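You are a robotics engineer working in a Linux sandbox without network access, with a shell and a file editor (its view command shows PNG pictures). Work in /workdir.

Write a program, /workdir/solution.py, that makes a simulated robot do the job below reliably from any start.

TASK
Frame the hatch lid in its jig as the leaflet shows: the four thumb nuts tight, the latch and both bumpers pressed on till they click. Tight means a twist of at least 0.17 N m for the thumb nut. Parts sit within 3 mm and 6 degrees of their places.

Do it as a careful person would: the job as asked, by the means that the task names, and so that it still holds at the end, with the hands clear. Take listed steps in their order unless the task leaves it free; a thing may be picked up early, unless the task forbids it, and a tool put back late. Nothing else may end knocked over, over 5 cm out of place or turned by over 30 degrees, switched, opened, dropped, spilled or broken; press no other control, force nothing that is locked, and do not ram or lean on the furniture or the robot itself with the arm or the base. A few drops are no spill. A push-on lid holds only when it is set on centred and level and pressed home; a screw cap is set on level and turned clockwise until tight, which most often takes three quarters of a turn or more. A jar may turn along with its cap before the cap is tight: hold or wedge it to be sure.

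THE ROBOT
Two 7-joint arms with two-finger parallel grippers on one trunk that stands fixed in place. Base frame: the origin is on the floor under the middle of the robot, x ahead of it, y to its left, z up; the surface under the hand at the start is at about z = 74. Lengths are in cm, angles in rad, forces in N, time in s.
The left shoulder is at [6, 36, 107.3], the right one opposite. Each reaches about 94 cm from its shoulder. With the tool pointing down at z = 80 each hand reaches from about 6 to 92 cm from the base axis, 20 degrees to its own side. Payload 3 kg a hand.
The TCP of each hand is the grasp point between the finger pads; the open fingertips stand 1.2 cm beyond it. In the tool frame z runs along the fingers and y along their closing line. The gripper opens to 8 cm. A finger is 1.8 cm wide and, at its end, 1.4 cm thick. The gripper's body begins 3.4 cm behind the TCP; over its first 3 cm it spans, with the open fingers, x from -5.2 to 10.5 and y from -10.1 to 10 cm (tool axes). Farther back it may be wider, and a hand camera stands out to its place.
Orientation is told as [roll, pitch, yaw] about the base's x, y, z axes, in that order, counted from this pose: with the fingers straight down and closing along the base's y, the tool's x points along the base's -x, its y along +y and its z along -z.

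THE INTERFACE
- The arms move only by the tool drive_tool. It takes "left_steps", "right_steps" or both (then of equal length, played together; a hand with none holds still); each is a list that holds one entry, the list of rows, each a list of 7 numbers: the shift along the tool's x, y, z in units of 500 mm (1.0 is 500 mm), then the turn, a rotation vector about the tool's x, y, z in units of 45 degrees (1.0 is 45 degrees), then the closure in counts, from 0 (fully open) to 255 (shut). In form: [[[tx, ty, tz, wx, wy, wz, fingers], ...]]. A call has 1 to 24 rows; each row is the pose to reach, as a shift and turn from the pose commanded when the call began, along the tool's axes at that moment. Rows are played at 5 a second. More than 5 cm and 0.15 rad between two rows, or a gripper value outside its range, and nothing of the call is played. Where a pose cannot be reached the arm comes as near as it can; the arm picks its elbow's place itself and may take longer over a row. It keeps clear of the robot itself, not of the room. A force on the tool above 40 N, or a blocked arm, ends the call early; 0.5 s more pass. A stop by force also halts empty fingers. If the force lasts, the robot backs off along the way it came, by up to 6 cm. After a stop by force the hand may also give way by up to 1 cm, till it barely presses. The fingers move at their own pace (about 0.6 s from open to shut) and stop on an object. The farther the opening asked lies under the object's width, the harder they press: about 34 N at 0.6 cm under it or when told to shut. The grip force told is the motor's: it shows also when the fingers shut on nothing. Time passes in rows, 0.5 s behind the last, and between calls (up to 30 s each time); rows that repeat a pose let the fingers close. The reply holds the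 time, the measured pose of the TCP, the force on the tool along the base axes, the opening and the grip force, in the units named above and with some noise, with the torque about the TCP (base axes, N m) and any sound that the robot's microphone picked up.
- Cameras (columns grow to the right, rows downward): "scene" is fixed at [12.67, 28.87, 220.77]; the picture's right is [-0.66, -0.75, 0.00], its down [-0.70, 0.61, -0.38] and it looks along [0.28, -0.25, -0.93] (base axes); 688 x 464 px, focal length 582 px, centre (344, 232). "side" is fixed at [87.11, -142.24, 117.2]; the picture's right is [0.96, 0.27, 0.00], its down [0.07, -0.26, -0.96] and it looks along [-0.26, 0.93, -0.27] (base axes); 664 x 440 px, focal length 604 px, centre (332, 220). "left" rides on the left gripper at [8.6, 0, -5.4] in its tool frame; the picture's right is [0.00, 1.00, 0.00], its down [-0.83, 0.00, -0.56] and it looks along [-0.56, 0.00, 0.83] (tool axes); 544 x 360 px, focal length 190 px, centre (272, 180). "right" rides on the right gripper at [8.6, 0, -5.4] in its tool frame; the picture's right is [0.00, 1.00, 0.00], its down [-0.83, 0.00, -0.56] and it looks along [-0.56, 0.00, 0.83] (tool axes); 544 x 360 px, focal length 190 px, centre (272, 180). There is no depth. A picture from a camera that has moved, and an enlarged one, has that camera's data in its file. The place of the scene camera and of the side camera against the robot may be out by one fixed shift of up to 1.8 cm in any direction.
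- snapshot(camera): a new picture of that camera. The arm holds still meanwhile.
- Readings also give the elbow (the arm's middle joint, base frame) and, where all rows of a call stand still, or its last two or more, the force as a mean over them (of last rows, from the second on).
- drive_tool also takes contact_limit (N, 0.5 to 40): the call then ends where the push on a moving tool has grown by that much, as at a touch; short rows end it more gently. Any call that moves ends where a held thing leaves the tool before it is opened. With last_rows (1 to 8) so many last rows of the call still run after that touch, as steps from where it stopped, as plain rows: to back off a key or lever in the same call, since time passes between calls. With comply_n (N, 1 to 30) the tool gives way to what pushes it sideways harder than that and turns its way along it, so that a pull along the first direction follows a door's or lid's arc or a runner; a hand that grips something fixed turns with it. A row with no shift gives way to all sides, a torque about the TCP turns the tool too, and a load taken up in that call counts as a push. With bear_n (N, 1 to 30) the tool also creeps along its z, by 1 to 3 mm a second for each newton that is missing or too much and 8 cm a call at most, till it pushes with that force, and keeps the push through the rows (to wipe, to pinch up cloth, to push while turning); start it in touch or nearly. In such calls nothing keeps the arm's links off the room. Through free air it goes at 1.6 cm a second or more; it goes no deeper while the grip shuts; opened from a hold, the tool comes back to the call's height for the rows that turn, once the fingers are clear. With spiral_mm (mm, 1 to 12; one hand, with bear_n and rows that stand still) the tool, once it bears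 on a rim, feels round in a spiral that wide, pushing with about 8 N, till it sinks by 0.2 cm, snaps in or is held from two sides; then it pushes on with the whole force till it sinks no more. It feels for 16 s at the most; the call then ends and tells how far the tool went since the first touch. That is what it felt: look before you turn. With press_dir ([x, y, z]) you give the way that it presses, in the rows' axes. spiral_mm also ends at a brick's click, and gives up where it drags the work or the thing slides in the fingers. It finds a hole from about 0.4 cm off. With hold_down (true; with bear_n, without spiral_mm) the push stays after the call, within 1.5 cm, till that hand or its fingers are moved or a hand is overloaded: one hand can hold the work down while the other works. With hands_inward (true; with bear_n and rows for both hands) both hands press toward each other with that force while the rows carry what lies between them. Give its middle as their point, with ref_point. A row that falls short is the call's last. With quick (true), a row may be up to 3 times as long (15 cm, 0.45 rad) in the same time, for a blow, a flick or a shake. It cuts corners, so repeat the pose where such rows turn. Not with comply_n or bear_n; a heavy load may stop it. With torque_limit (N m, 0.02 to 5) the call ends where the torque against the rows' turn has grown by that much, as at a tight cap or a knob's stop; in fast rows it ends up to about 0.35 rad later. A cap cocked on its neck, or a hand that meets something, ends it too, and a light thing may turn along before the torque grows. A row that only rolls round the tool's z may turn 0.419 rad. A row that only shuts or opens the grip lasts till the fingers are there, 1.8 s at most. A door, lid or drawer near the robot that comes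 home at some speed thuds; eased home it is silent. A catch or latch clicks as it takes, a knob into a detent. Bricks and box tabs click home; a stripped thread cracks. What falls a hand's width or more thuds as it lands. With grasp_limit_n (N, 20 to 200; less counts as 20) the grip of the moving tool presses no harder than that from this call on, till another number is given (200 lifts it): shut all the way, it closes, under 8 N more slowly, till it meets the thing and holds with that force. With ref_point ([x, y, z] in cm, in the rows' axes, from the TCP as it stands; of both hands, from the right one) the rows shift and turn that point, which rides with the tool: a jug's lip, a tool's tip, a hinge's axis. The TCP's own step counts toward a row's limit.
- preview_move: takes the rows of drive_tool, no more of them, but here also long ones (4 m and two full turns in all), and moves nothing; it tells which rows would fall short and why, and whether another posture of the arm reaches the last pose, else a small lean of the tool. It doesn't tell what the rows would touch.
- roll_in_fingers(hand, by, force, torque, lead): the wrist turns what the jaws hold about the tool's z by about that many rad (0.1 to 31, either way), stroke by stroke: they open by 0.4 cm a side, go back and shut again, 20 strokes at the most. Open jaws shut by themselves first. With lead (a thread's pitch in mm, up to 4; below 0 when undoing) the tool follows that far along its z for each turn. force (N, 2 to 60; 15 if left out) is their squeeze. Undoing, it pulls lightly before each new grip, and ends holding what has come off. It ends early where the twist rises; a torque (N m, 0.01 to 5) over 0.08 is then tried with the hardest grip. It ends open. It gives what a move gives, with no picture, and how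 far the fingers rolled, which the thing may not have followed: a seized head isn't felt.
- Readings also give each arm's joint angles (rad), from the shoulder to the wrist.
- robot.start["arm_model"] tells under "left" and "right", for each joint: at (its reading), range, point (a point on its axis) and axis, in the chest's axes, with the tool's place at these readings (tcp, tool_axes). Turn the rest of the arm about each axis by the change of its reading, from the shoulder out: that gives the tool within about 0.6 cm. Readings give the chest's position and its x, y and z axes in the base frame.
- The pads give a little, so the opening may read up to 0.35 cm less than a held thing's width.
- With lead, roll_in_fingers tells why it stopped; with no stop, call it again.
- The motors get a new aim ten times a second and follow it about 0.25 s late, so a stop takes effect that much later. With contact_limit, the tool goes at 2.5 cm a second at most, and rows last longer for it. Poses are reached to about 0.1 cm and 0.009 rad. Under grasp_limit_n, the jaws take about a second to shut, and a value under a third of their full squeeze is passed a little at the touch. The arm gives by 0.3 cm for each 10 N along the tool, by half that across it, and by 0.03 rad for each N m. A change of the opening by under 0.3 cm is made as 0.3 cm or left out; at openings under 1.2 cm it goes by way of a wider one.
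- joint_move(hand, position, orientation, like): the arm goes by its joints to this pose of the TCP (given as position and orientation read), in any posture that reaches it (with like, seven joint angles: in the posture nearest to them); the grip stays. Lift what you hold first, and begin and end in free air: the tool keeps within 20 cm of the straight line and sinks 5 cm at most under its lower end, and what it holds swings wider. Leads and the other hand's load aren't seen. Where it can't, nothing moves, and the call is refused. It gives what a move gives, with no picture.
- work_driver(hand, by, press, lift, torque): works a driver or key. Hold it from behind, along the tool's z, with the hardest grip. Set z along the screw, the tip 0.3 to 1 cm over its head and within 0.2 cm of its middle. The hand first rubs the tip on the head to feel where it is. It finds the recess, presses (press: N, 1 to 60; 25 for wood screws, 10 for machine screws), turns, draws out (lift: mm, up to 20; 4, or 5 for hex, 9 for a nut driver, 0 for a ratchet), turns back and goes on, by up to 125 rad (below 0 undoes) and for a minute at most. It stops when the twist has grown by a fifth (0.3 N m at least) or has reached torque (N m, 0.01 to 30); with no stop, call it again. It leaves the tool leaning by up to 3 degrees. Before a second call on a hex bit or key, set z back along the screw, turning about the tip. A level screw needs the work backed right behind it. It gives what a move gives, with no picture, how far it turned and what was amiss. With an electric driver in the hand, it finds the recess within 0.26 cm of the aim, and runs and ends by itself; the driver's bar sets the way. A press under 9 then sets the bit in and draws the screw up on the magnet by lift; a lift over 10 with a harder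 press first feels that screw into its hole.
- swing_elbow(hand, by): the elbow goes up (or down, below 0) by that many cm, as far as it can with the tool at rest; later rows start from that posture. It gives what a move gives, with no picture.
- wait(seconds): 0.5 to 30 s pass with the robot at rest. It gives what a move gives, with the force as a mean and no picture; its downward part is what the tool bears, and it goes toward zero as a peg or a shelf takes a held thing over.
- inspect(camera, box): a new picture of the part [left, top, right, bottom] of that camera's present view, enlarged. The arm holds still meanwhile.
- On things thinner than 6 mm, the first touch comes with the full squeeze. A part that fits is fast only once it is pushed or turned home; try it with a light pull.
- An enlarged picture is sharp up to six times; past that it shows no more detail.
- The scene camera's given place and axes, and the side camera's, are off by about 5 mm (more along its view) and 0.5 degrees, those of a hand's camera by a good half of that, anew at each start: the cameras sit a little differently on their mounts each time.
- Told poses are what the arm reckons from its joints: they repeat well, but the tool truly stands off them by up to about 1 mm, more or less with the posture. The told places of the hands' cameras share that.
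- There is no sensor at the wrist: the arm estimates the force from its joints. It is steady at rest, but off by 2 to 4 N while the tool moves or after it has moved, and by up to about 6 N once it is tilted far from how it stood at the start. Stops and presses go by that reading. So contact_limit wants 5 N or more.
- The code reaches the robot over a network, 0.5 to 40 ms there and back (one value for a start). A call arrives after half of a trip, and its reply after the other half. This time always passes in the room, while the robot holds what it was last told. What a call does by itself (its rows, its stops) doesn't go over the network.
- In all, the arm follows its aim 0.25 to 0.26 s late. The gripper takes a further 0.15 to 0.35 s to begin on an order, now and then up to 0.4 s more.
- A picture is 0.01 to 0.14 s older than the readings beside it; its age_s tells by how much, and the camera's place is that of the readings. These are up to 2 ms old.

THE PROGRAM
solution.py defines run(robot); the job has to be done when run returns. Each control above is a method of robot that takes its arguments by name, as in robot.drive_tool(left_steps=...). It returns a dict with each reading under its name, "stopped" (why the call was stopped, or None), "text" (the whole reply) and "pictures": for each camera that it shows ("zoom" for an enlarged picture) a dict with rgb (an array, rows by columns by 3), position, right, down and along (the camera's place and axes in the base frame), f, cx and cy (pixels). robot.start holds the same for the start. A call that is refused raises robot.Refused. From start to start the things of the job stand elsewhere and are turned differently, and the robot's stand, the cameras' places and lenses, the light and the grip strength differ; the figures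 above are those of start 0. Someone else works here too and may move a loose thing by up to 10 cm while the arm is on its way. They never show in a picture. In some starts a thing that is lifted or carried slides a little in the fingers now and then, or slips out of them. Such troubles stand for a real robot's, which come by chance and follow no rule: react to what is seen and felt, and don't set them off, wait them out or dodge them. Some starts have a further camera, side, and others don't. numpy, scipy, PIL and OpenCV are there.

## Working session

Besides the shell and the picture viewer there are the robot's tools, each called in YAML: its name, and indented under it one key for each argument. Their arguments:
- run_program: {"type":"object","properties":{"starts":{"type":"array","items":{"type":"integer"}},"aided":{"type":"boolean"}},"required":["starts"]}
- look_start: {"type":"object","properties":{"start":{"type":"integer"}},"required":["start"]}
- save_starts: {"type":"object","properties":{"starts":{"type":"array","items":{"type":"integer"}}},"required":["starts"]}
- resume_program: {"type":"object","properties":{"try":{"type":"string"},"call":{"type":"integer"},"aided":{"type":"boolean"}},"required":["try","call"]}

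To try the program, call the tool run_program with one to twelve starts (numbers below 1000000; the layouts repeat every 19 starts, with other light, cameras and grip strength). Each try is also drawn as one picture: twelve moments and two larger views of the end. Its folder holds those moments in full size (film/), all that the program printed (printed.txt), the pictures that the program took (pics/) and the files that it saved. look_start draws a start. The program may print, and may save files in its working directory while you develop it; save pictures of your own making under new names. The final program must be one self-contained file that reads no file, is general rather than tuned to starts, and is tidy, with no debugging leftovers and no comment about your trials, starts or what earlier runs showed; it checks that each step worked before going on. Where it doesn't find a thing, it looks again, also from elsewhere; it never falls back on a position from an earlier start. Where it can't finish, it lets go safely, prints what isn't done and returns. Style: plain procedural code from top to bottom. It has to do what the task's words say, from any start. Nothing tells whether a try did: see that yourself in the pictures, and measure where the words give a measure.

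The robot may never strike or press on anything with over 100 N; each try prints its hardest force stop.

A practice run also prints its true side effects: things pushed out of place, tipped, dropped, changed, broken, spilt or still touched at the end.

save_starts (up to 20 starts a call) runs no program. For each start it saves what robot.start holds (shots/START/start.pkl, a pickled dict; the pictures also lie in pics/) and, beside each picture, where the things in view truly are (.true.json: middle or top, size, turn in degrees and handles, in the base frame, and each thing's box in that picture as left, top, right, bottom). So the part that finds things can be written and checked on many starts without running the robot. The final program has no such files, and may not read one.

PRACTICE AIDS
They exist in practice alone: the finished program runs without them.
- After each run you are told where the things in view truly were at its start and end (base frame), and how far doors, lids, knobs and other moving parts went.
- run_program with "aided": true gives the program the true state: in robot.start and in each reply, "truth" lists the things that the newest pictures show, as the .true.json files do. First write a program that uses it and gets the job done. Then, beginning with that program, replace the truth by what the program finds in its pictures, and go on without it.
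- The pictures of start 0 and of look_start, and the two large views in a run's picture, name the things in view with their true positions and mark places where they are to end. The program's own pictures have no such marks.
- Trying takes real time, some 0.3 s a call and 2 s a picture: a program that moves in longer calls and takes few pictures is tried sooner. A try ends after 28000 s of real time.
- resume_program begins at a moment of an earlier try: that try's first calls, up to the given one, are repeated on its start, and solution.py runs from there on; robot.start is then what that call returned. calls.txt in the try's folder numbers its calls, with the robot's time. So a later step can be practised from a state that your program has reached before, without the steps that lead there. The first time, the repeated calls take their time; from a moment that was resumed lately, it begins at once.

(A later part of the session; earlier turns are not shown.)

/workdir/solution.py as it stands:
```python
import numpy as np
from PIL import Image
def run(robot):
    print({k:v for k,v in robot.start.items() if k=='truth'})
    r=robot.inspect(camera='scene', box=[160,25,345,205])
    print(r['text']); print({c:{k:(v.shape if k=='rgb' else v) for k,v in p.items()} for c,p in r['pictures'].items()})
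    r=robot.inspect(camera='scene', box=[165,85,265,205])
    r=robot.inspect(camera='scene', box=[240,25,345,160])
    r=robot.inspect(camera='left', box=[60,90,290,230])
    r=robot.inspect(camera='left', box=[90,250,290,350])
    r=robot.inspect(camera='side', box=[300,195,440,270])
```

View /workdir/runs/002_start0/film.png

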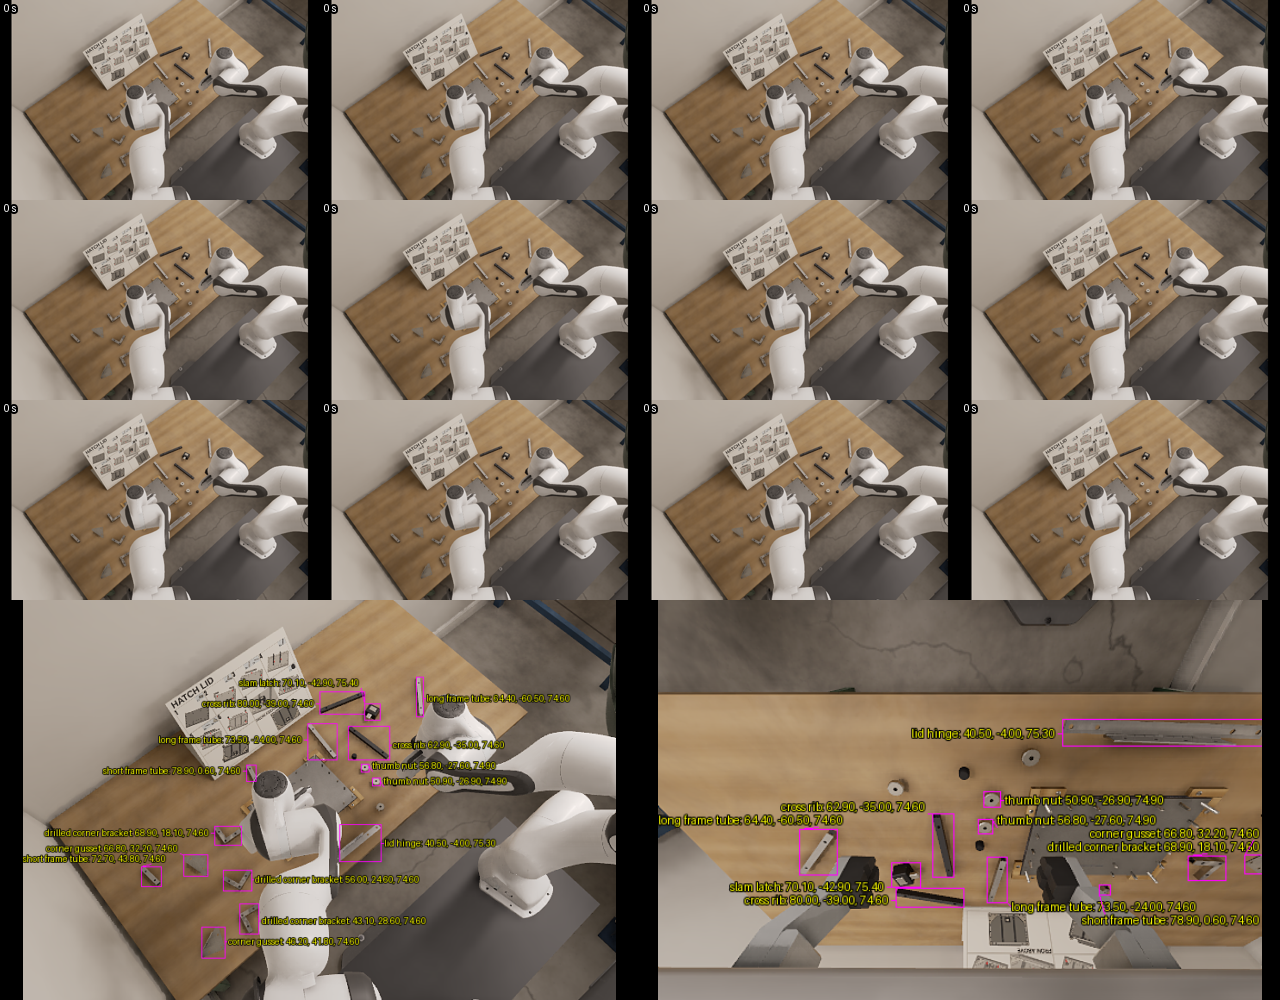

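View /tmp/m0.png

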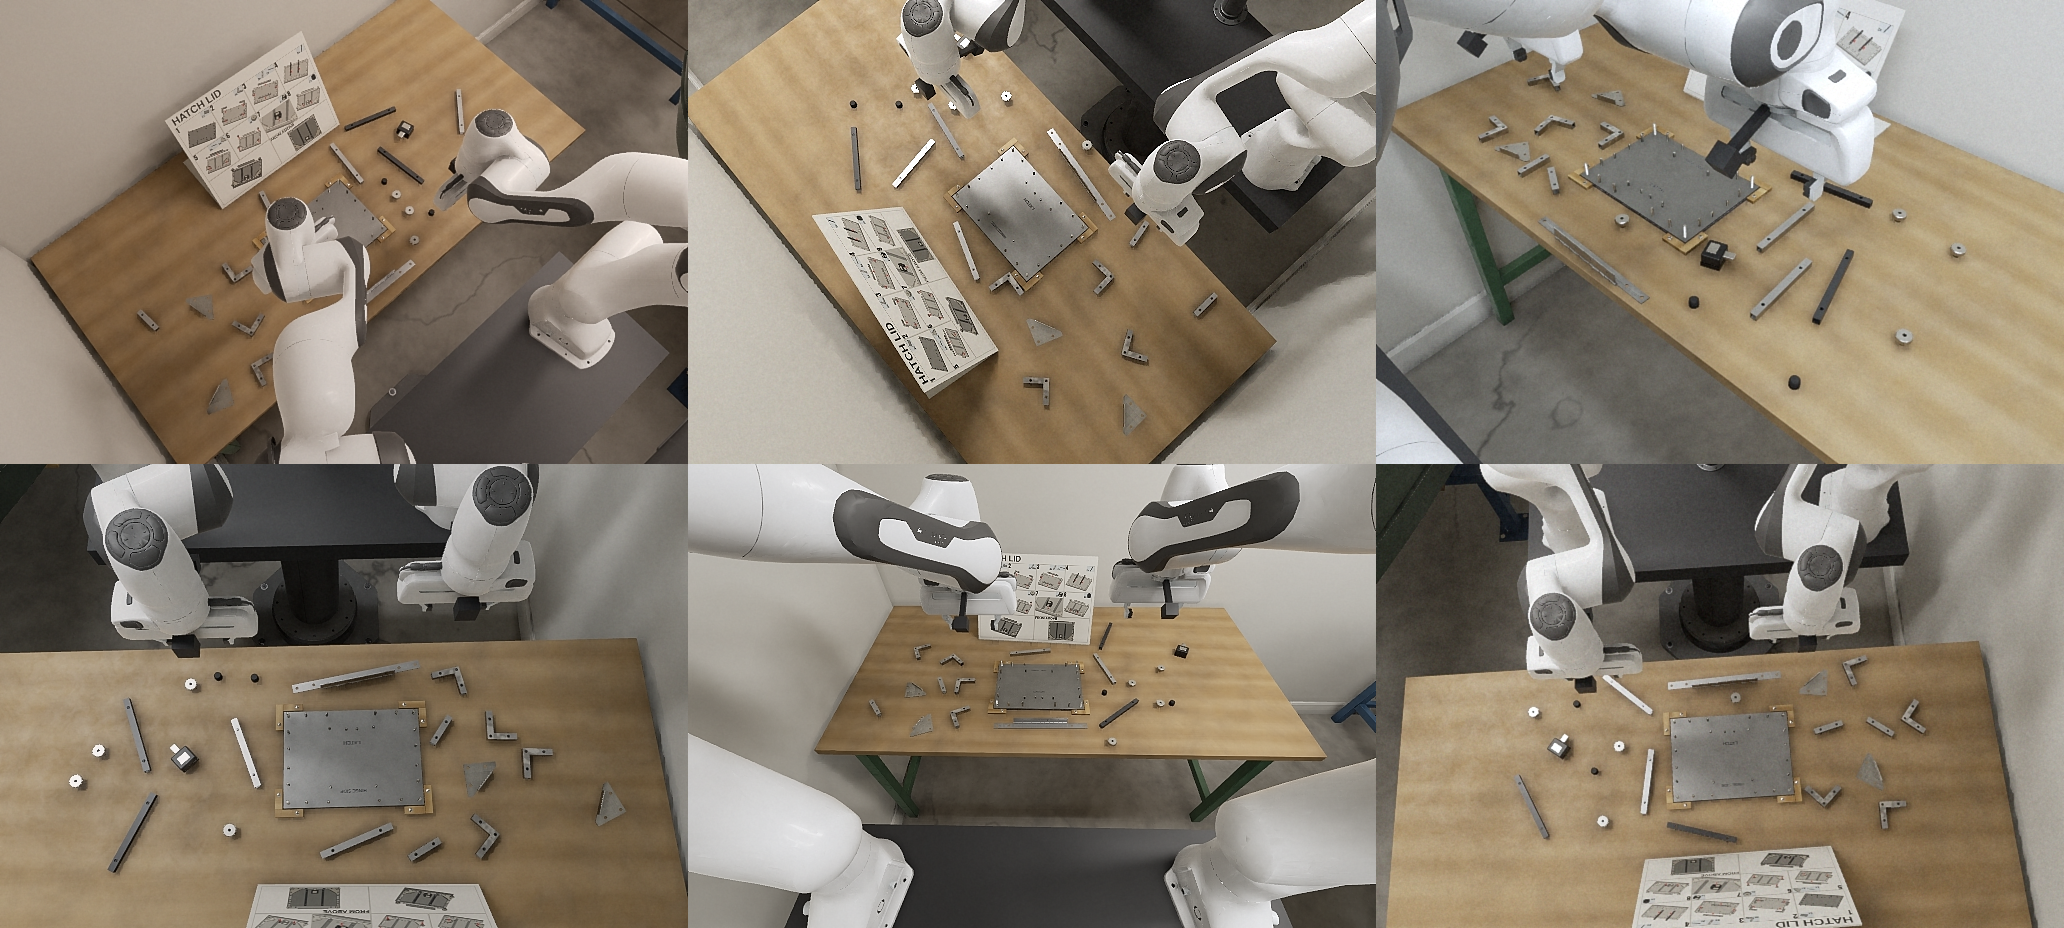

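View /workdir/runs/002_start0/pics/001_zoom.png

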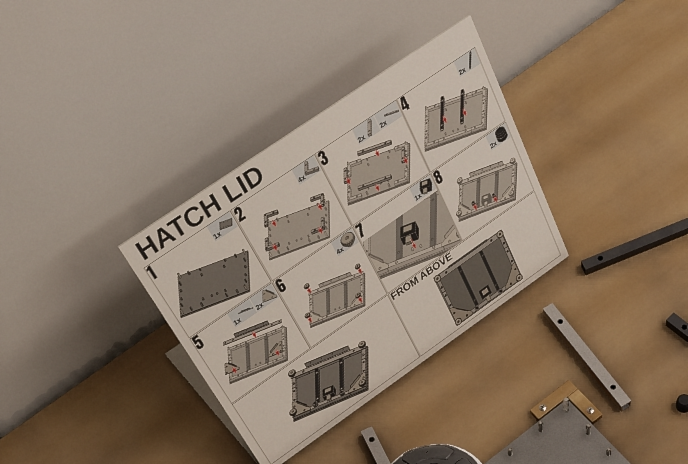

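View /workdir/runs/002_start0/pics/004_zoom.png

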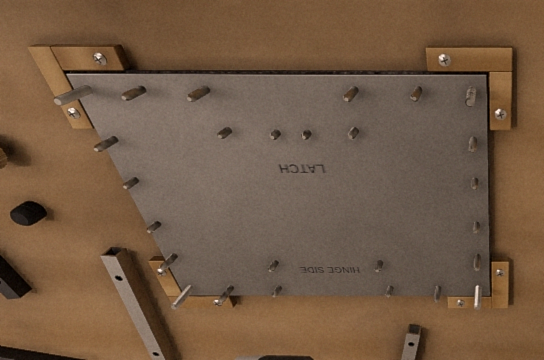

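```bash
cd /workdir; cat > lib0.py <<'EOF'
import numpy as np, time
from scipy.spatial.transform import Rotation as Rot
R0=np.diag([-1.,1,-1])
def pose(r,h):
    return np.array(r[h+'_position'],float), Rot.from_euler('xyz',r[h+'_orientation']).as_matrix()@R0
def Rdown(yaw=0,pitch=0,roll=0):
    return Rot.from_euler('xyz',[roll,pitch,yaw]).as_matrix()@R0
class S: pass
def init(robot):
    S.robot=robot; S.r=robot.start; S.g={'left':0,'right':0}
def move(h,p,R=None,g=None,step=4.0,rstep=0.13,hold=0,**kw):
    p0,Ra=pose(S.r,h)
    if R is None: R=Ra
    if g is not None: S.g[h]=g
    p=np.array(p,float)
    rv=Rot.from_matrix(Ra.T@R).as_rotvec()
    n=int(max(1,np.ceil(np.linalg.norm(p-p0)/step),np.ceil(np.linalg.norm(rv)/rstep)))
    if n+hold>24:
        f=20/n
        move(h,p0+(p-p0)*f,Ra@Rot.from_rotvec(rv*f).as_matrix(),g,step*1.01,rstep*1.01,**kw)
        return move(h,p,R,g,step,rstep,hold,**kw)
    rows=[[*(Ra.T@(p-p0)*k/n/50),*(rv*k/n/(np.pi/4)),S.g[h]] for k in range(1,n+1)]
    rows+= [rows[-1]]*hold
    rows=[[float(v) for v in r] for r in rows]
    S.r=S.robot.drive_tool(**{h+'_steps':[rows]},**kw)
    return S.r
EOF
cat lib0.py > solution.py; cat >> solution.py <<'EOF'
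def run(robot):
    init(robot)
    t=time.time()
    r=move('left',[68,-3,100],Rdown(0,-0.55))
    print(r['text'], list(r.keys()), list(r['pictures'].keys()), time.time()-t)
    r=move('left',[78,-3,98],Rdown(0,-0.55))
    print(r['text'], time.time()-t)
    r=robot.snapshot(camera='left')
    print(r['text'], time.time()-t)
    for y in (20,110,200):
        for x in (130,220,310):
            robot.inspect(camera='left',box=[x,y,x+136,y+90])
            print(time.time()-t)
EOF
```

```text
(no output)
```

run_program:
  starts: [0]

```text
start 0: the program ran to its end; ended at 3 s after 12 calls; force stops 0; side effects: none; picture: runs/003_start0/film.png
truly, at the start (base frame, cm): drilled corner bracket middle [42.8, 17.5, 74.6], turned 45.0 degrees; drilled corner bracket middle [56.0, 24.6, 74.6], turned -70.0 degrees; drilled corner bracket middle [43.1, 28.6, 74.6], turned 169.0 degrees; drilled corner bracket middle [68.9, 18.1, 74.6], turned -94.0 degrees; long frame tube middle [73.5, -24.0, 74.6], turned 174.0 degrees; short frame tube middle [72.7, 43.8, 74.6], turned -173.0 degrees; cross rib middle [80.0, -39.0, 74.6], turned -106.0 degrees; corner gusset middle [46.2, 41.8, 74.6], turned -21.0 degrees; long frame tube middle [64.4, -60.5, 74.6], turned -41.0 degrees; short frame tube middle [78.9, 0.6, 74.6], turned 166.0 degrees; cross rib middle [62.9, -35.0, 74.6], turned -173.0 degrees; corner gusset middle [66.8, 32.2, 74.6], turned 59.0 degrees; lid hinge middle [40.5, -4.0, 75.3], turned -92.0 degrees; slam latch middle [70.1, -42.9, 75.4], turned -162.0 degrees; thumb nut middle [56.8, -27.6, 74.9], turned 58.0 degrees; thumb nut middle [50.9, -26.9, 74.9], turned 117.0 degrees
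truly, at the end (base frame, cm): drilled corner bracket middle [42.8, 17.5, 74.6], turned 45.0 degrees; drilled corner bracket middle [56.0, 24.6, 74.6], turned -70.0 degrees; drilled corner bracket middle [43.1, 28.6, 74.6], turned 169.0 degrees; drilled corner bracket middle [68.9, 18.1, 74.6], turned -94.0 degrees; long frame tube middle [73.5, -24.0, 74.6], turned 174.0 degrees; short frame tube middle [72.7, 43.8, 74.6], turned -173.0 degrees; cross rib middle [80.0, -39.0, 74.6], turned -106.0 degrees; corner gusset middle [46.2, 41.8, 74.6], turned -21.0 degrees; long frame tube middle [64.4, -60.5, 74.6], turned -41.0 degrees; short frame tube middle [78.9, 0.6, 74.6], turned 166.0 degrees; cross rib middle [62.9, -35.0, 74.6], turned -173.0 degrees; corner gusset middle [66.8, 32.2, 74.6], turned 59.0 degrees; lid hinge middle [40.5, -4.0, 75.3], turned -92.0 degrees; slam latch middle [70.1, -42.9, 75.4], turned -162.0 degrees; thumb nut middle [56.8, -27.6, 74.9], turned 58.0 degrees; thumb nut middle [50.9, -26.9, 74.9], turned 117.0 degrees
t: 1.8
left_position: [67.94, -3.0, 100.02]
left_orientation: [-0.002, -0.548, 0.0]
left_wrist_force: [-0.4, 0.1, -1.3]
left_ft_torque: [-0.01, -0.08, -0.08]
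left_gripper_width: 8.0
left_finger_force: 0.1
left_joint angles: [0.618, 0.456, -0.038, 1.768, -0.576, 0.522, 1.033]
left_elbow: [23.49, 23.9, 132.1]
right_position: [40.59, -31.95, 97.71]
right_orientation: [0.0, 0.0, 0.0]
right_wrist_force: [0.2, -0.7, 1.8]
right_ft_torque: [0.06, -0.05, -0.05]
right_gripper_width: 8.0
right_finger_force: 0.1
right_joint angles: [0.051, -0.482, 0.07, 2.819, 0.045, 0.805, 0.082]
right_elbow: [-1.39, -35.78, 139.1]
left joints allow a turn about the tool's z of: [4.887, -1.92]
chest position: [-0.03, 0.02, 107.3]
chest axes: [[1.0, 0.0, 0.0002], [0.0, 1.0, -0.0002], [-0.0002, 0.0002, 1.0]] ['stopped', 'text', 't', 'left_position', 'left_orientation', 'left_wrist_force', 'left_ft_torque', 'left_gripper_width', 'left_finger_force', 'left_joint angles', 'left_elbow', 'right_position', 'right_orientation', 'right_wrist_force', 'right_ft_torque', 'right_gripper_width', 'right_finger_force', 'right_joint angles', 'right_elbow', "left joints allow a turn about the tool's z of", 'chest position', 'chest axes', 'pictures'] [] 0.6850440502166748
t: 2.9
left_position: [78.08, -3.0, 98.02]
left_orientation: [-0.002, -0.548, -0.003]
left_wrist_force: [-1.5, -0.1, -1.2]
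left_ft_torque: [-0.03, -0.22, 0.01]
left_gripper_width: 8.0
left_finger_force: 0.1
left_joint angles: [0.52, 0.752, 0.0, 1.346, -0.466, 0.609, 0.845]
left_elbow: [29.9, 22.29, 124.81]
right_position: [40.6, -31.98, 97.69]
right_orientation: [0.0, 0.0, 0.0]
right_wrist_force: [-0.4, -0.8, 0.6]
right_ft_torque: [-0.01, -0.12, -0.07]
right_gripper_width: 8.0
right_finger_force: 0.0
right_joint angles: [0.051, -0.482, 0.07, 2.819, 0.045, 0.805, 0.082]
right_elbow: [-1.39, -35.78, 139.1]
left joints allow a turn about the tool's z of: [4.712, -1.745]
chest position: [-0.02, -0.01, 107.3]
chest axes: [[1.0, 0.0, 0.0001], [0.0, 1.0, 0.0001], [-0.0001, -0.0001, 1.0]] 1.140672206878662
taken 1.4533300399780273
1.6611733436584473
1.8658747673034668
2.0627264976501465
2.260533332824707
2.46278977394104
2.6525938510894775
2.8445072174072266
3.0374505519866943
3.292130470275879
```

```bash
cd /workdir; ls runs/003_start0/pics; python3 - <<'EOF'
from PIL import Image
import glob
fs=sorted(glob.glob('runs/003_start0/pics/*zoom.png'))
W=Image.new('RGB',(360*4+184,1080))
for j,f in enumerate(fs):
    W.paste(Image.open(f),((j%3)*360,(j//3)*360))
W=W.crop((0,0,1264,1080)).rotate(180); W.save('/tmp/leaf.png')
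EOF
```

```text
000_left.json
000_left.png
000_right.json
000_right.png
000_scene.json
000_scene.png
000_side.json
000_side.png
003_left.json
003_left.png
004_zoom.json
004_zoom.png
005_zoom.json
005_zoom.png
006_zoom.json
006_zoom.png
007_zoom.json
007_zoom.png
008_zoom.json
008_zoom.png
009_zoom.json
009_zoom.png
010_zoom.json
010_zoom.png
011_zoom.json
011_zoom.png
012_zoom.json
012_zoom.png
```

View /tmp/leaf.png

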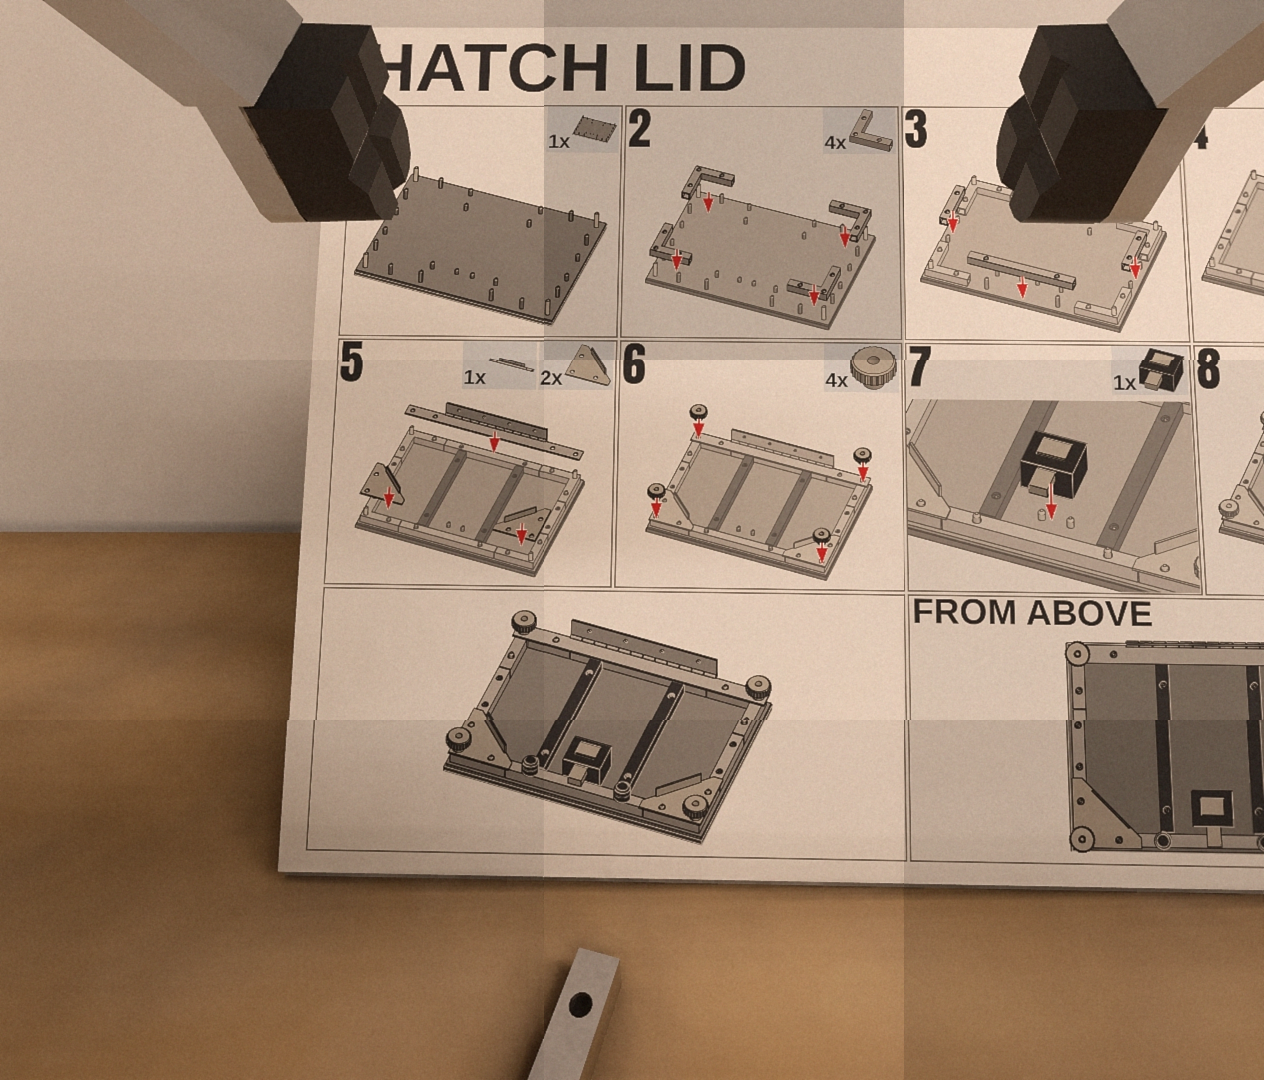

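```bash
cd /workdir; cat lib0.py > solution.py; cat >> solution.py <<'EOF'
from PIL import Image
def zoom(robot,cam,P,half,name):
    h=cam
    p,R=pose(S.r,h)
    C=p+R@np.array([8.6,0,-5.4])
    d=R.T@(np.array(P)-C)
    al=np.array([-0.5626,0,0.8268]); dn=np.array([-0.8268,0,-0.5626])
    z=d@al; u=272+189.6*d[1]/z; v=180+189.6*(d@dn)/z
    w=max(half*189.6/z,45.3); hh=w*360/544
    box=[u-w,v-hh,u+w,v+hh]
    r=robot.inspect(camera=cam,box=[float(b) for b in box])
    Image.fromarray(r['pictures']['zoom']['rgb']).save(name+'.png')
def look(robot,h,P,dist,yaw,pitch,half,name):
    R=Rdown(yaw,pitch)
    al=R@np.array([-0.5626,0,0.8268])
    C=np.array(P)-al*dist
    p=C-R@np.array([8.6,0,-5.4])
    move(h,p,R,hold=1)
    print(name,p,S.r['stopped'],S.r[h+'_position'])
    zoom(robot,h,P,half,name)
def run(robot):
    init(robot)
    r=move('left',[68,-10,104],Rdown(0,-0.55))
    r=move('left',[77,-12,103],Rdown(0,-0.55))
    r=robot.snapshot(camera='left')
    k=0
    for y in (60,150):
        for x in (130,220,310):
            r=robot.inspect(camera='left',box=[x,y,x+136,y+90]); Image.fromarray(r['pictures']['zoom']['rgb']).save(f'leaf{k}.png'); k+=1
    move('left',[55,20,95],Rdown())
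    look(robot,'left',[42.8,17.5,74.6],18,0,0,6,'bracket_a')
    look(robot,'left',[56,24.6,74.6],18,0,0,6,'bracket_b')
    look(robot,'left',[46.2,41.8,74.6],18,0,0,6,'gusset_a')
    look(robot,'left',[66.8,32.2,74.6],18,0,0,6,'gusset_b')
    look(robot,'left',[72.7,43.8,74.6],18,0,0,6,'short_a')
    look(robot,'left',[41,4,74.6],18,0,0,8,'hinge_a')
    look(robot,'left',[50,6,74.6],20,0,0,8,'jig_a')
    move('left',[45,35,98],Rdown())
    look(robot,'right',[56.8,-27.6,74.9],18,0,0,4,'nut_a')
    look(robot,'right',[61,-28.5,74.9],18,0,0,4,'bump_a')
    look(robot,'right',[70.1,-42.9,75.4],18,0,0,5,'latch_a')
    look(robot,'right',[70.1,-42.9,75.4],18,-1.2,0,5,'latch_b')
    look(robot,'right',[62.9,-35,74.6],18,-1.2,0,10,'rib_a')
    look(robot,'right',[64.4,-60.5,74.6],18,0,0,10,'long_a')
    look(robot,'right',[52,-7,74.6],20,0,0,8,'jig_b')
    look(robot,'right',[41,-8,74.6],20,1.3,0,8,'hinge_b')
EOF
```

```text
(no output)
```

run_program:
  starts: [0]

```text
start 0: the program ran to its end; ended at 42 s after 41 calls; force stops 0; side effects: none; picture: runs/004_start0/film.png
truly, at the start (base frame, cm): drilled corner bracket middle [42.8, 17.5, 74.6], turned 45.0 degrees; drilled corner bracket middle [56.0, 24.6, 74.6], turned -70.0 degrees; drilled corner bracket middle [43.1, 28.6, 74.6], turned 169.0 degrees; drilled corner bracket middle [68.9, 18.1, 74.6], turned -94.0 degrees; long frame tube middle [73.5, -24.0, 74.6], turned 174.0 degrees; short frame tube middle [72.7, 43.8, 74.6], turned -173.0 degrees; cross rib middle [80.0, -39.0, 74.6], turned -106.0 degrees; corner gusset middle [46.2, 41.8, 74.6], turned -21.0 degrees; long frame tube middle [64.4, -60.5, 74.6], turned -41.0 degrees; short frame tube middle [78.9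, 0.6, 74.6], turned 166.0 degrees; cross rib middle [62.9, -35.0, 74.6], turned -173.0 degrees; corner gusset middle [66.8, 32.2, 74.6], turned 59.0 degrees; lid hinge middle [40.5, -4.0, 75.3], turned -92.0 degrees; slam latch middle [70.1, -42.9, 75.4], turned -162.0 degrees; thumb nut middle [56.8, -27.6, 74.9], turned 58.0 degrees; thumb nut middle [50.9, -26.9, 74.9], turned 117.0 degrees
truly, at the end (base frame, cm): drilled corner bracket middle [42.8, 17.5, 74.6], turned 45.0 degrees; drilled corner bracket middle [56.0, 24.6, 74.6], turned -70.0 degrees; drilled corner bracket middle [43.1, 28.6, 74.6], turned 169.0 degrees; drilled corner bracket middle [68.9, 18.1, 74.6], turned -94.0 degrees; long frame tube middle [73.5, -24.0, 74.6], turned 174.0 degrees; short frame tube middle [72.7, 43.8, 74.6], turned -173.0 degrees; cross rib middle [80.0, -39.0, 74.6], turned -106.0 degrees; corner gusset middle [46.2, 41.8, 74.6], turned -21.0 degrees; long frame tube middle [64.4, -60.5, 74.6], turned -41.0 degrees; short frame tube middle [78.9, 0.6, 74.6], turned 166.0 degrees; cross rib middle [62.9, -35.0, 74.6], turned -173.0 degrees; corner gusset middle [66.8, 32.2, 74.6], turned 59.0 degrees; lid hinge middle [40.5, -4.0, 75.3], turned -92.0 degrees; slam latch middle [70.1, -42.9, 75.4], turned -162.0 degrees; thumb nut middle [56.8, -27.6, 74.9], turned 58.0 degrees; thumb nut middle [50.9, -26.9, 74.9], turned 117.0 degrees
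bracket_a [41.2732 17.5    84.0824] None [41.21, 17.55, 84.14]
bracket_b [54.4732 24.6    84.0824] None [54.52, 24.63, 84.04]
gusset_a [44.6732 41.8    84.0824] None [44.63, 41.77, 84.11]
gusset_b [65.2732 32.2    84.0824] None [65.38, 32.23, 83.99]
short_a [71.1732 43.8    84.0824] None [71.05, 43.89, 84.05]
hinge_a [39.4732  4.     84.0824] None [39.46, 3.93, 84.1]
jig_a [47.348  6.    85.736] None [47.45, 6.01, 85.72]
nut_a [ 55.2732 -27.6     84.3824] None [55.28, -27.57, 84.35]
bump_a [ 59.4732 -28.5     84.3824] None [59.48, -28.49, 84.44]
latch_a [ 68.5732 -42.9     84.8824] None [68.53, -42.92, 84.94]
latch_b [ 69.54675218 -41.47696272  84.8824    ] None [69.56, -41.47, 84.89]
rib_a [ 62.34675218 -33.57696272  84.0824    ] None [62.34, -33.54, 84.08]
long_a [ 62.8732 -60.5     84.0824] None [62.89, -60.58, 84.11]
jig_b [49.348 -7.    85.736] None [49.59, -6.97, 85.53]
hinge_b [ 40.29059311 -10.55535631  85.736     ] None [40.26, -10.49, 85.76]
```

```bash
cd /workdir; ls . runs/004_start0; cat > mont.py <<'EOF'
import sys
from PIL import Image, ImageDraw
def mont(fs,out,cols=3,rot=False,scale=1.0,label=True):
    ims=[Image.open(f).convert('RGB') if isinstance(f,str) else Image.fromarray(f) for f in fs]
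    if scale!=1: ims=[i.resize((int(i.width*scale),int(i.height*scale)),Image.LANCZOS) for i in ims]
    w=max(i.width for i in ims); h=max(i.height for i in ims)
    rows=(len(ims)+cols-1)//cols
    W=Image.new('RGB',(w*cols,h*rows))
    for j,im in enumerate(ims):
        if rot: im=im.rotate(180)
        if label and isinstance(fs[j],str): ImageDraw.Draw(im).text((3,3),fs[j].split('/')[-1],fill=(255,255,0))
        W.paste(im,((j%cols)*w,(j//cols)*h))
    W.save(out)
if __name__=='__main__':
    mont(sys.argv[3:],sys.argv[1],int(sys.argv[2]))
EOF
python3 - <<'EOF'
from PIL import Image
import glob,os
d='runs/004_start0/' if os.path.exists('runs/004_start0/leaf0.png') else glob.glob('runs/004_start0/*/leaf0.png')[0][:-9]
print(d)
W=Image.new('RGB',(360*2+544,720))
for j in range(6):
    W.paste(Image.open(d+f'leaf{j}.png'),((j%3)*360,(j//3)*360))
W.rotate(180).save('/tmp/leaf.png')
from mont import mont
mont([d+n+'.png' for n in 'bracket_a bracket_b gusset_a gusset_b short_a hinge_a'.split()],'/tmp/a.png',rot=True)
mont([d+n+'.png' for n in 'jig_a nut_a bump_a latch_a latch_b rib_a long_a jig_b hinge_b'.split()],'/tmp/b.png',rot=True)
EOF
```

```text
.:
lib0.py
pics
runs
shots
solution.py
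start0

runs/004_start0:
bracket_a.png
bracket_b.png
bump_a.png
calls.txt
film
film.png
gusset_a.png
gusset_b.png
hinge_a.png
hinge_b.png
jig_a.png
jig_b.png
latch_a.png
latch_b.png
leaf0.png
leaf1.png
leaf2.png
leaf3.png
leaf4.png
leaf5.png
long_a.png
nut_a.png
pics
printed.txt
rib_a.png
short_a.png
solution.py
runs/004_start0/
```

View /tmp/leaf.png

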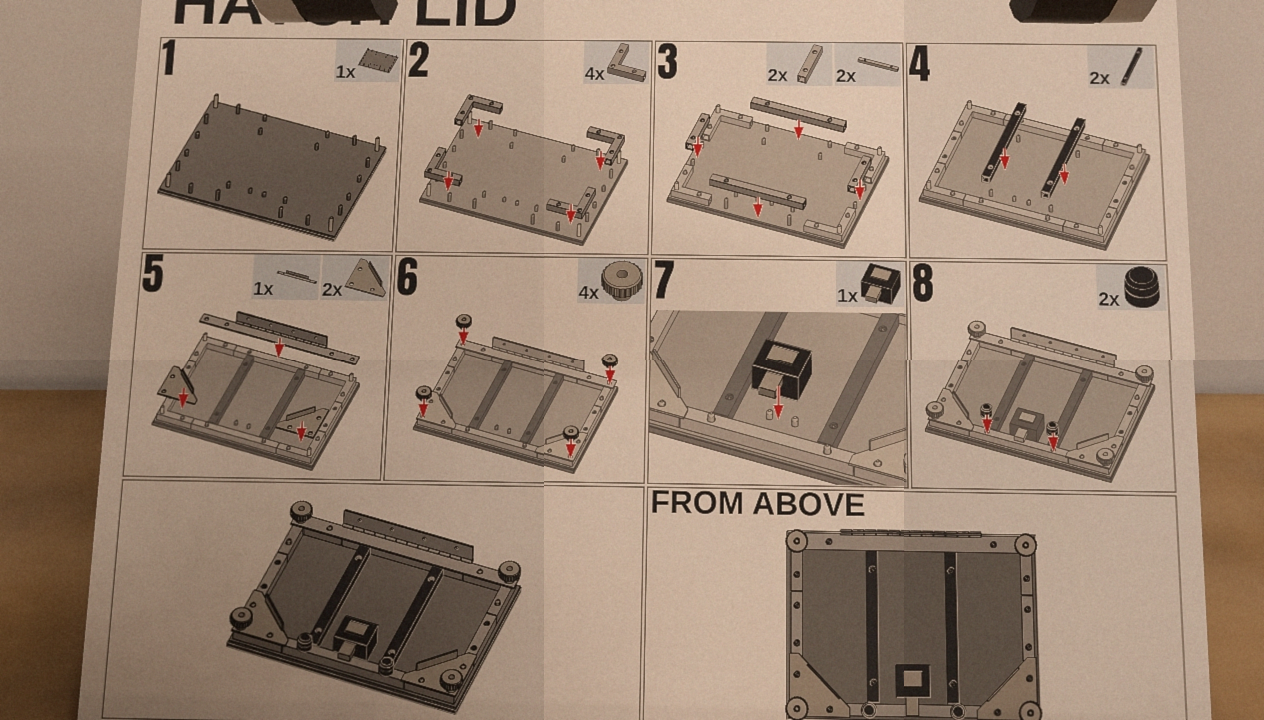

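View /tmp/a.png

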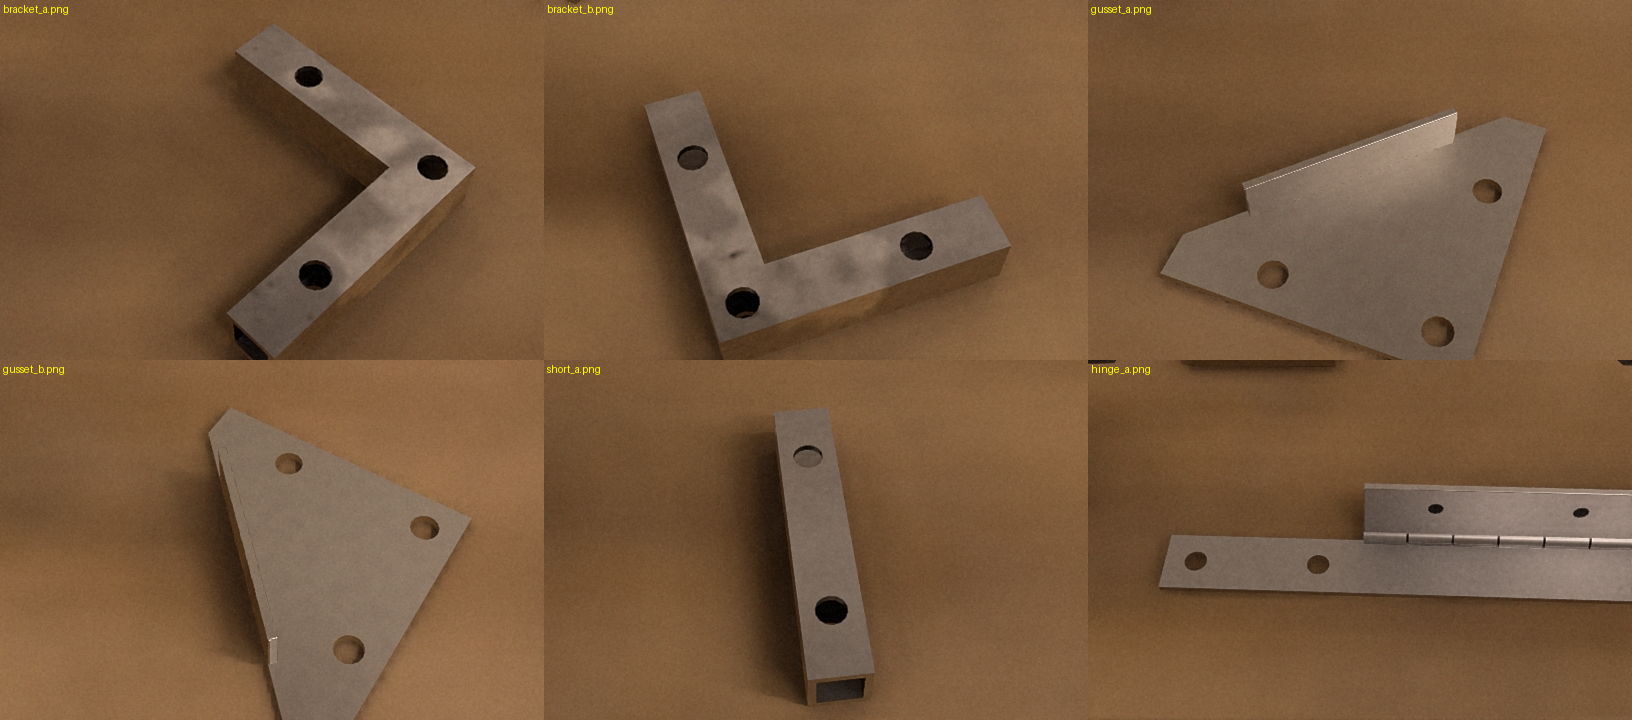

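View /tmp/b.png

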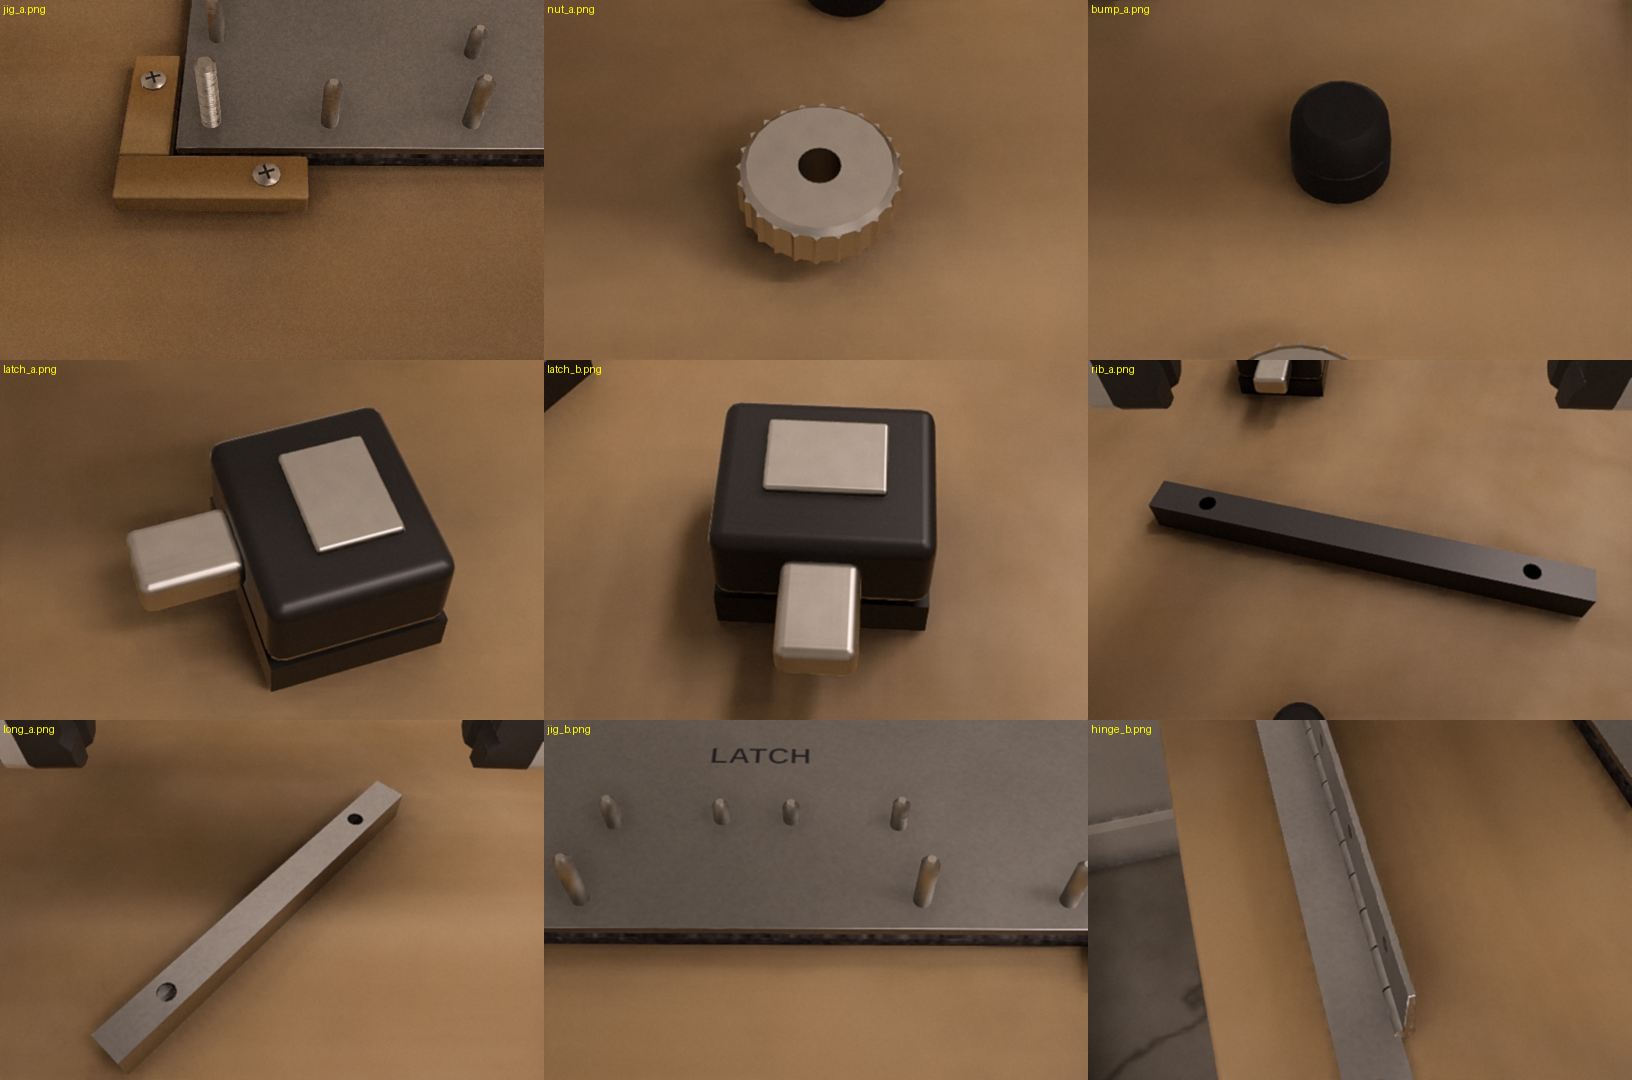

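```bash
cd /workdir; python3 - <<'EOF'
import json,glob,pickle,collections
import numpy as np
allp=collections.defaultdict(list)
for s in range(19):
    th={}
    for f in glob.glob(f'shots/{s}/pics/*.true.json'):
        for t in json.load(open(f))['things']:
            th[(t['name'],tuple(t['centre']))]=t
    d=pickle.load(open(f'shots/{s}/start.pkl','rb'))
    print(s,len(th),list(d['pictures']),d['left_position'],d['right_position'],d['chest position'],d['left_orientation'],[round(p['f']) for p in d['pictures'].values()], d['pictures']['scene']['position'])
    for t in th.values(): allp[t['name']].append((s,*t['centre'],t['yaw'],tuple(t['size']),t['tilt'],t['foot_top_z'][0]))
for k,v in allp.items():
    a=np.array([x[1:5] for x in v])
    print(k,len(v),a.min(0),a.max(0),set(x[5] for x in v),set(x[6] for x in v),set(x[7] for x in v))
print([x[:5] for x in allp['lid hinge']])
EOF
```

```text
0 16 ['scene', 'right', 'left', 'side'] [51.07, 9.83, 99.86] [40.62, -31.97, 97.69] [-0.01, 0.0, 107.3] [0.0, 0.0, 0.0] [582, 190, 190, 604] [ 12.67  28.87 220.77]
1 16 ['scene', 'right', 'left', 'side'] [46.04, 26.62, 103.3] [59.23, -19.66, 101.57] [-0.0, 0.0, 107.29] [0.002, 0.002, 0.002] [628, 190, 190, 476] [ 82.82  36.04 223.8 ]
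2 16 ['scene', 'right', 'left', 'side'] [54.8, 14.76, 102.22] [54.65, -31.54, 105.61] [-0.0, 0.02, 107.3] [0.0, 0.0, 0.0] [637, 190, 190, 573] [  8.21 -64.25 150.68]
3 16 ['scene', 'right', 'left', 'side'] [46.72, 27.08, 104.12] [52.06, -14.55, 105.02] [-0.0, 0.01, 107.29] [0.0, -0.002, -0.002] [566, 190, 190, 604] [ 88.42   8.03 189.63]
4 16 ['scene', 'right', 'left', 'side'] [51.01, 15.39, 106.0] [54.06, -25.14, 107.3] [0.0, 0.01, 107.32] [0.002, 0.0, -0.002] [305, 190, 190, 476] [ -7.22   0.16 149.49]
5 16 ['scene', 'right', 'left', 'side'] [49.33, 14.75, 107.11] [54.52, -25.6, 107.34] [0.02, -0.02, 107.3] [0.002, 0.002, 0.0] [637, 190, 190, 412] [ 93.95  -1.46 223.71]
6 16 ['scene', 'right', 'left', 'side'] [50.19, 17.83, 108.05] [62.83, -21.28, 105.65] [-0.02, 0.0, 107.3] [0.0, 0.0, 0.0] [541, 190, 190, 491] [  4.52  -3.54 184.41]
7 16 ['scene', 'right', 'left', 'side'] [57.31, 11.18, 106.07] [51.93, -33.87, 102.83] [-0.01, 0.01, 107.3] [0.001, -0.002, -0.002] [637, 190, 190, 485] [ 19.27   9.09 229.64]
8 16 ['scene', 'right', 'left', 'side'] [58.28, 16.93, 106.58] [51.67, -23.51, 102.32] [-0.01, 0.0, 107.3] [0.0, 0.0, 0.0] [637, 190, 190, 522] [  9.91 -29.86 223.72]
9 16 ['scene', 'right', 'left', 'side'] [54.23, 22.77, 104.19] [52.84, -24.99, 98.35] [-0.01, -0.01, 107.29] [0.0, 0.0, 0.0] [589, 190, 190, 604] [ 27.61  25.69 183.07]
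10 16 ['scene', 'right', 'left', 'side'] [48.05, 6.69, 98.74] [47.22, -29.33, 106.08] [0.01, -0.0, 107.3] [0.001, 0.0, 0.0] [570, 190, 190, 535] [ 11.34 -81.56 147.39]
11 16 ['scene', 'right', 'left', 'side'] [53.81, 29.06, 106.55] [55.75, -18.16, 103.87] [0.01, -0.01, 107.29] [0.0, 0.0, 0.0] [559, 190, 190, 469] [ 68.98 -43.04 216.98]
12 16 ['scene', 'right', 'left', 'side'] [47.84, 27.31, 99.87] [48.11, -6.12, 102.17] [0.0, -0.01, 107.29] [0.0, 0.0, 0.0] [581, 190, 190, 478] [ 71.48  13.96 191.61]
13 16 ['scene', 'right', 'left', 'side'] [62.29, 19.36, 100.72] [48.15, -29.75, 103.29] [0.0, -0.0, 107.29] [0.0, 0.002, 0.0] [637, 190, 190, 450] [ 25.65  25.32 224.39]
14 16 ['scene', 'right', 'left', 'side'] [66.57, 16.22, 105.78] [56.44, -28.55, 108.29] [0.0, -0.0, 107.29] [0.0, 0.0, 0.0] [595, 190, 190, 555] [ 83.77   0.52 190.71]
15 16 ['scene', 'right', 'left', 'side'] [53.29, 7.78, 98.16] [52.04, -36.95, 103.3] [0.0, -0.01, 107.28] [0.0, 0.0, 0.0] [576, 190, 190, 598] [ 44.55   6.4  190.82]
16 16 ['scene', 'right', 'left', 'side'] [54.27, 20.6, 105.37] [63.51, -18.09, 97.78] [-0.01, 0.0, 107.31] [0.0, -0.002, 0.0] [579, 190, 190, 505] [ 95.67  19.51 185.96]
17 16 ['scene', 'right', 'left', 'side'] [53.82, 27.98, 102.17] [48.34, -22.75, 100.03] [0.02, -0.01, 107.3] [0.0, 0.0, 0.0] [576, 190, 190, 603] [ 15.18  45.24 220.85]
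18 16 ['scene', 'right', 'left', 'side'] [56.2, 13.71, 106.46] [44.79, -32.0, 99.7] [0.01, -0.0, 107.32] [0.0, 0.0, 0.0] [560, 190, 190, 508] [ 35.02  25.63 186.5 ]
drilled corner bracket 76 [  35.1   -4.7   74.6 -178. ] [ 91.7  63.5  74.6 179. ] {(6.0, 6.0, 1.3)} {0} {74.0}
long frame tube 38 [  31.5  -60.5   74.6 -178. ] [ 88.4  24.4  74.6 174. ] {(14.9, 1.3, 1.3)} {0} {74.0}
short frame tube 38 [  28.8    0.6   74.6 -178. ] [ 89.2  65.2  74.6 179. ] {(6.9, 1.3, 1.3)} {0} {74.0}
cross rib 38 [  27.4  -57.    74.6 -178. ] [ 89.4  -1.7  74.6 178. ] {(16.2, 1.3, 1.3)} {0} {74.0}
corner gusset 38 [  35.4   21.2   74.6 -156. ] [ 90.3  59.8  74.6 172. ] {(6.6, 6.6, 1.3)} {0} {74.0}
lid hinge 19 [ 29.1 -16.3  75.3 -98. ] [ 50.6  26.   75.3 103. ] {(27.6, 2.2, 2.6)} {0} {74.0}
slam latch 19 [  42.8  -51.8   75.4 -162. ] [ 84.1  -9.4  75.4 169. ] {(4.0, 5.3, 2.9)} {0} {74.0}
thumb nut 38 [  34.6  -50.8   74.9 -172. ] [ 90.7  21.7  74.9 177. ] {(2.4, 2.4, 1.8)} {0} {74.0}
[(0, 40.5, -4.0, 75.3, -92.0), (1, 43.4, 7.4, 75.3, -98.0), (2, 48.4, 1.0, 75.3, 88.0), (3, 48.6, 11.5, 75.3, -79.0), (4, 45.4, -0.6, 75.3, -89.0), (5, 47.3, -0.4, 75.3, -88.0), (6, 32.9, -8.5, 75.3, 103.0), (7, 47.7, 4.4, 75.3, 90.0), (8, 29.1, 10.1, 75.3, -91.0), (9, 46.1, 26.0, 75.3, 88.0), (10, 48.0, -16.3, 75.3, 72.0), (11, 35.0, 11.7, 75.3, -83.0), (12, 50.3, 2.3, 75.3, -97.0), (13, 49.8, -9.8, 75.3, 86.0), (14, 50.6, 16.9, 75.3, 87.0), (15, 45.2, -2.1, 75.3, -95.0), (16, 47.2, 15.4, 75.3, -70.0), (17, 46.0, 3.1, 75.3, -89.0), (18, 43.3, -6.7, 75.3, -85.0)]
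```

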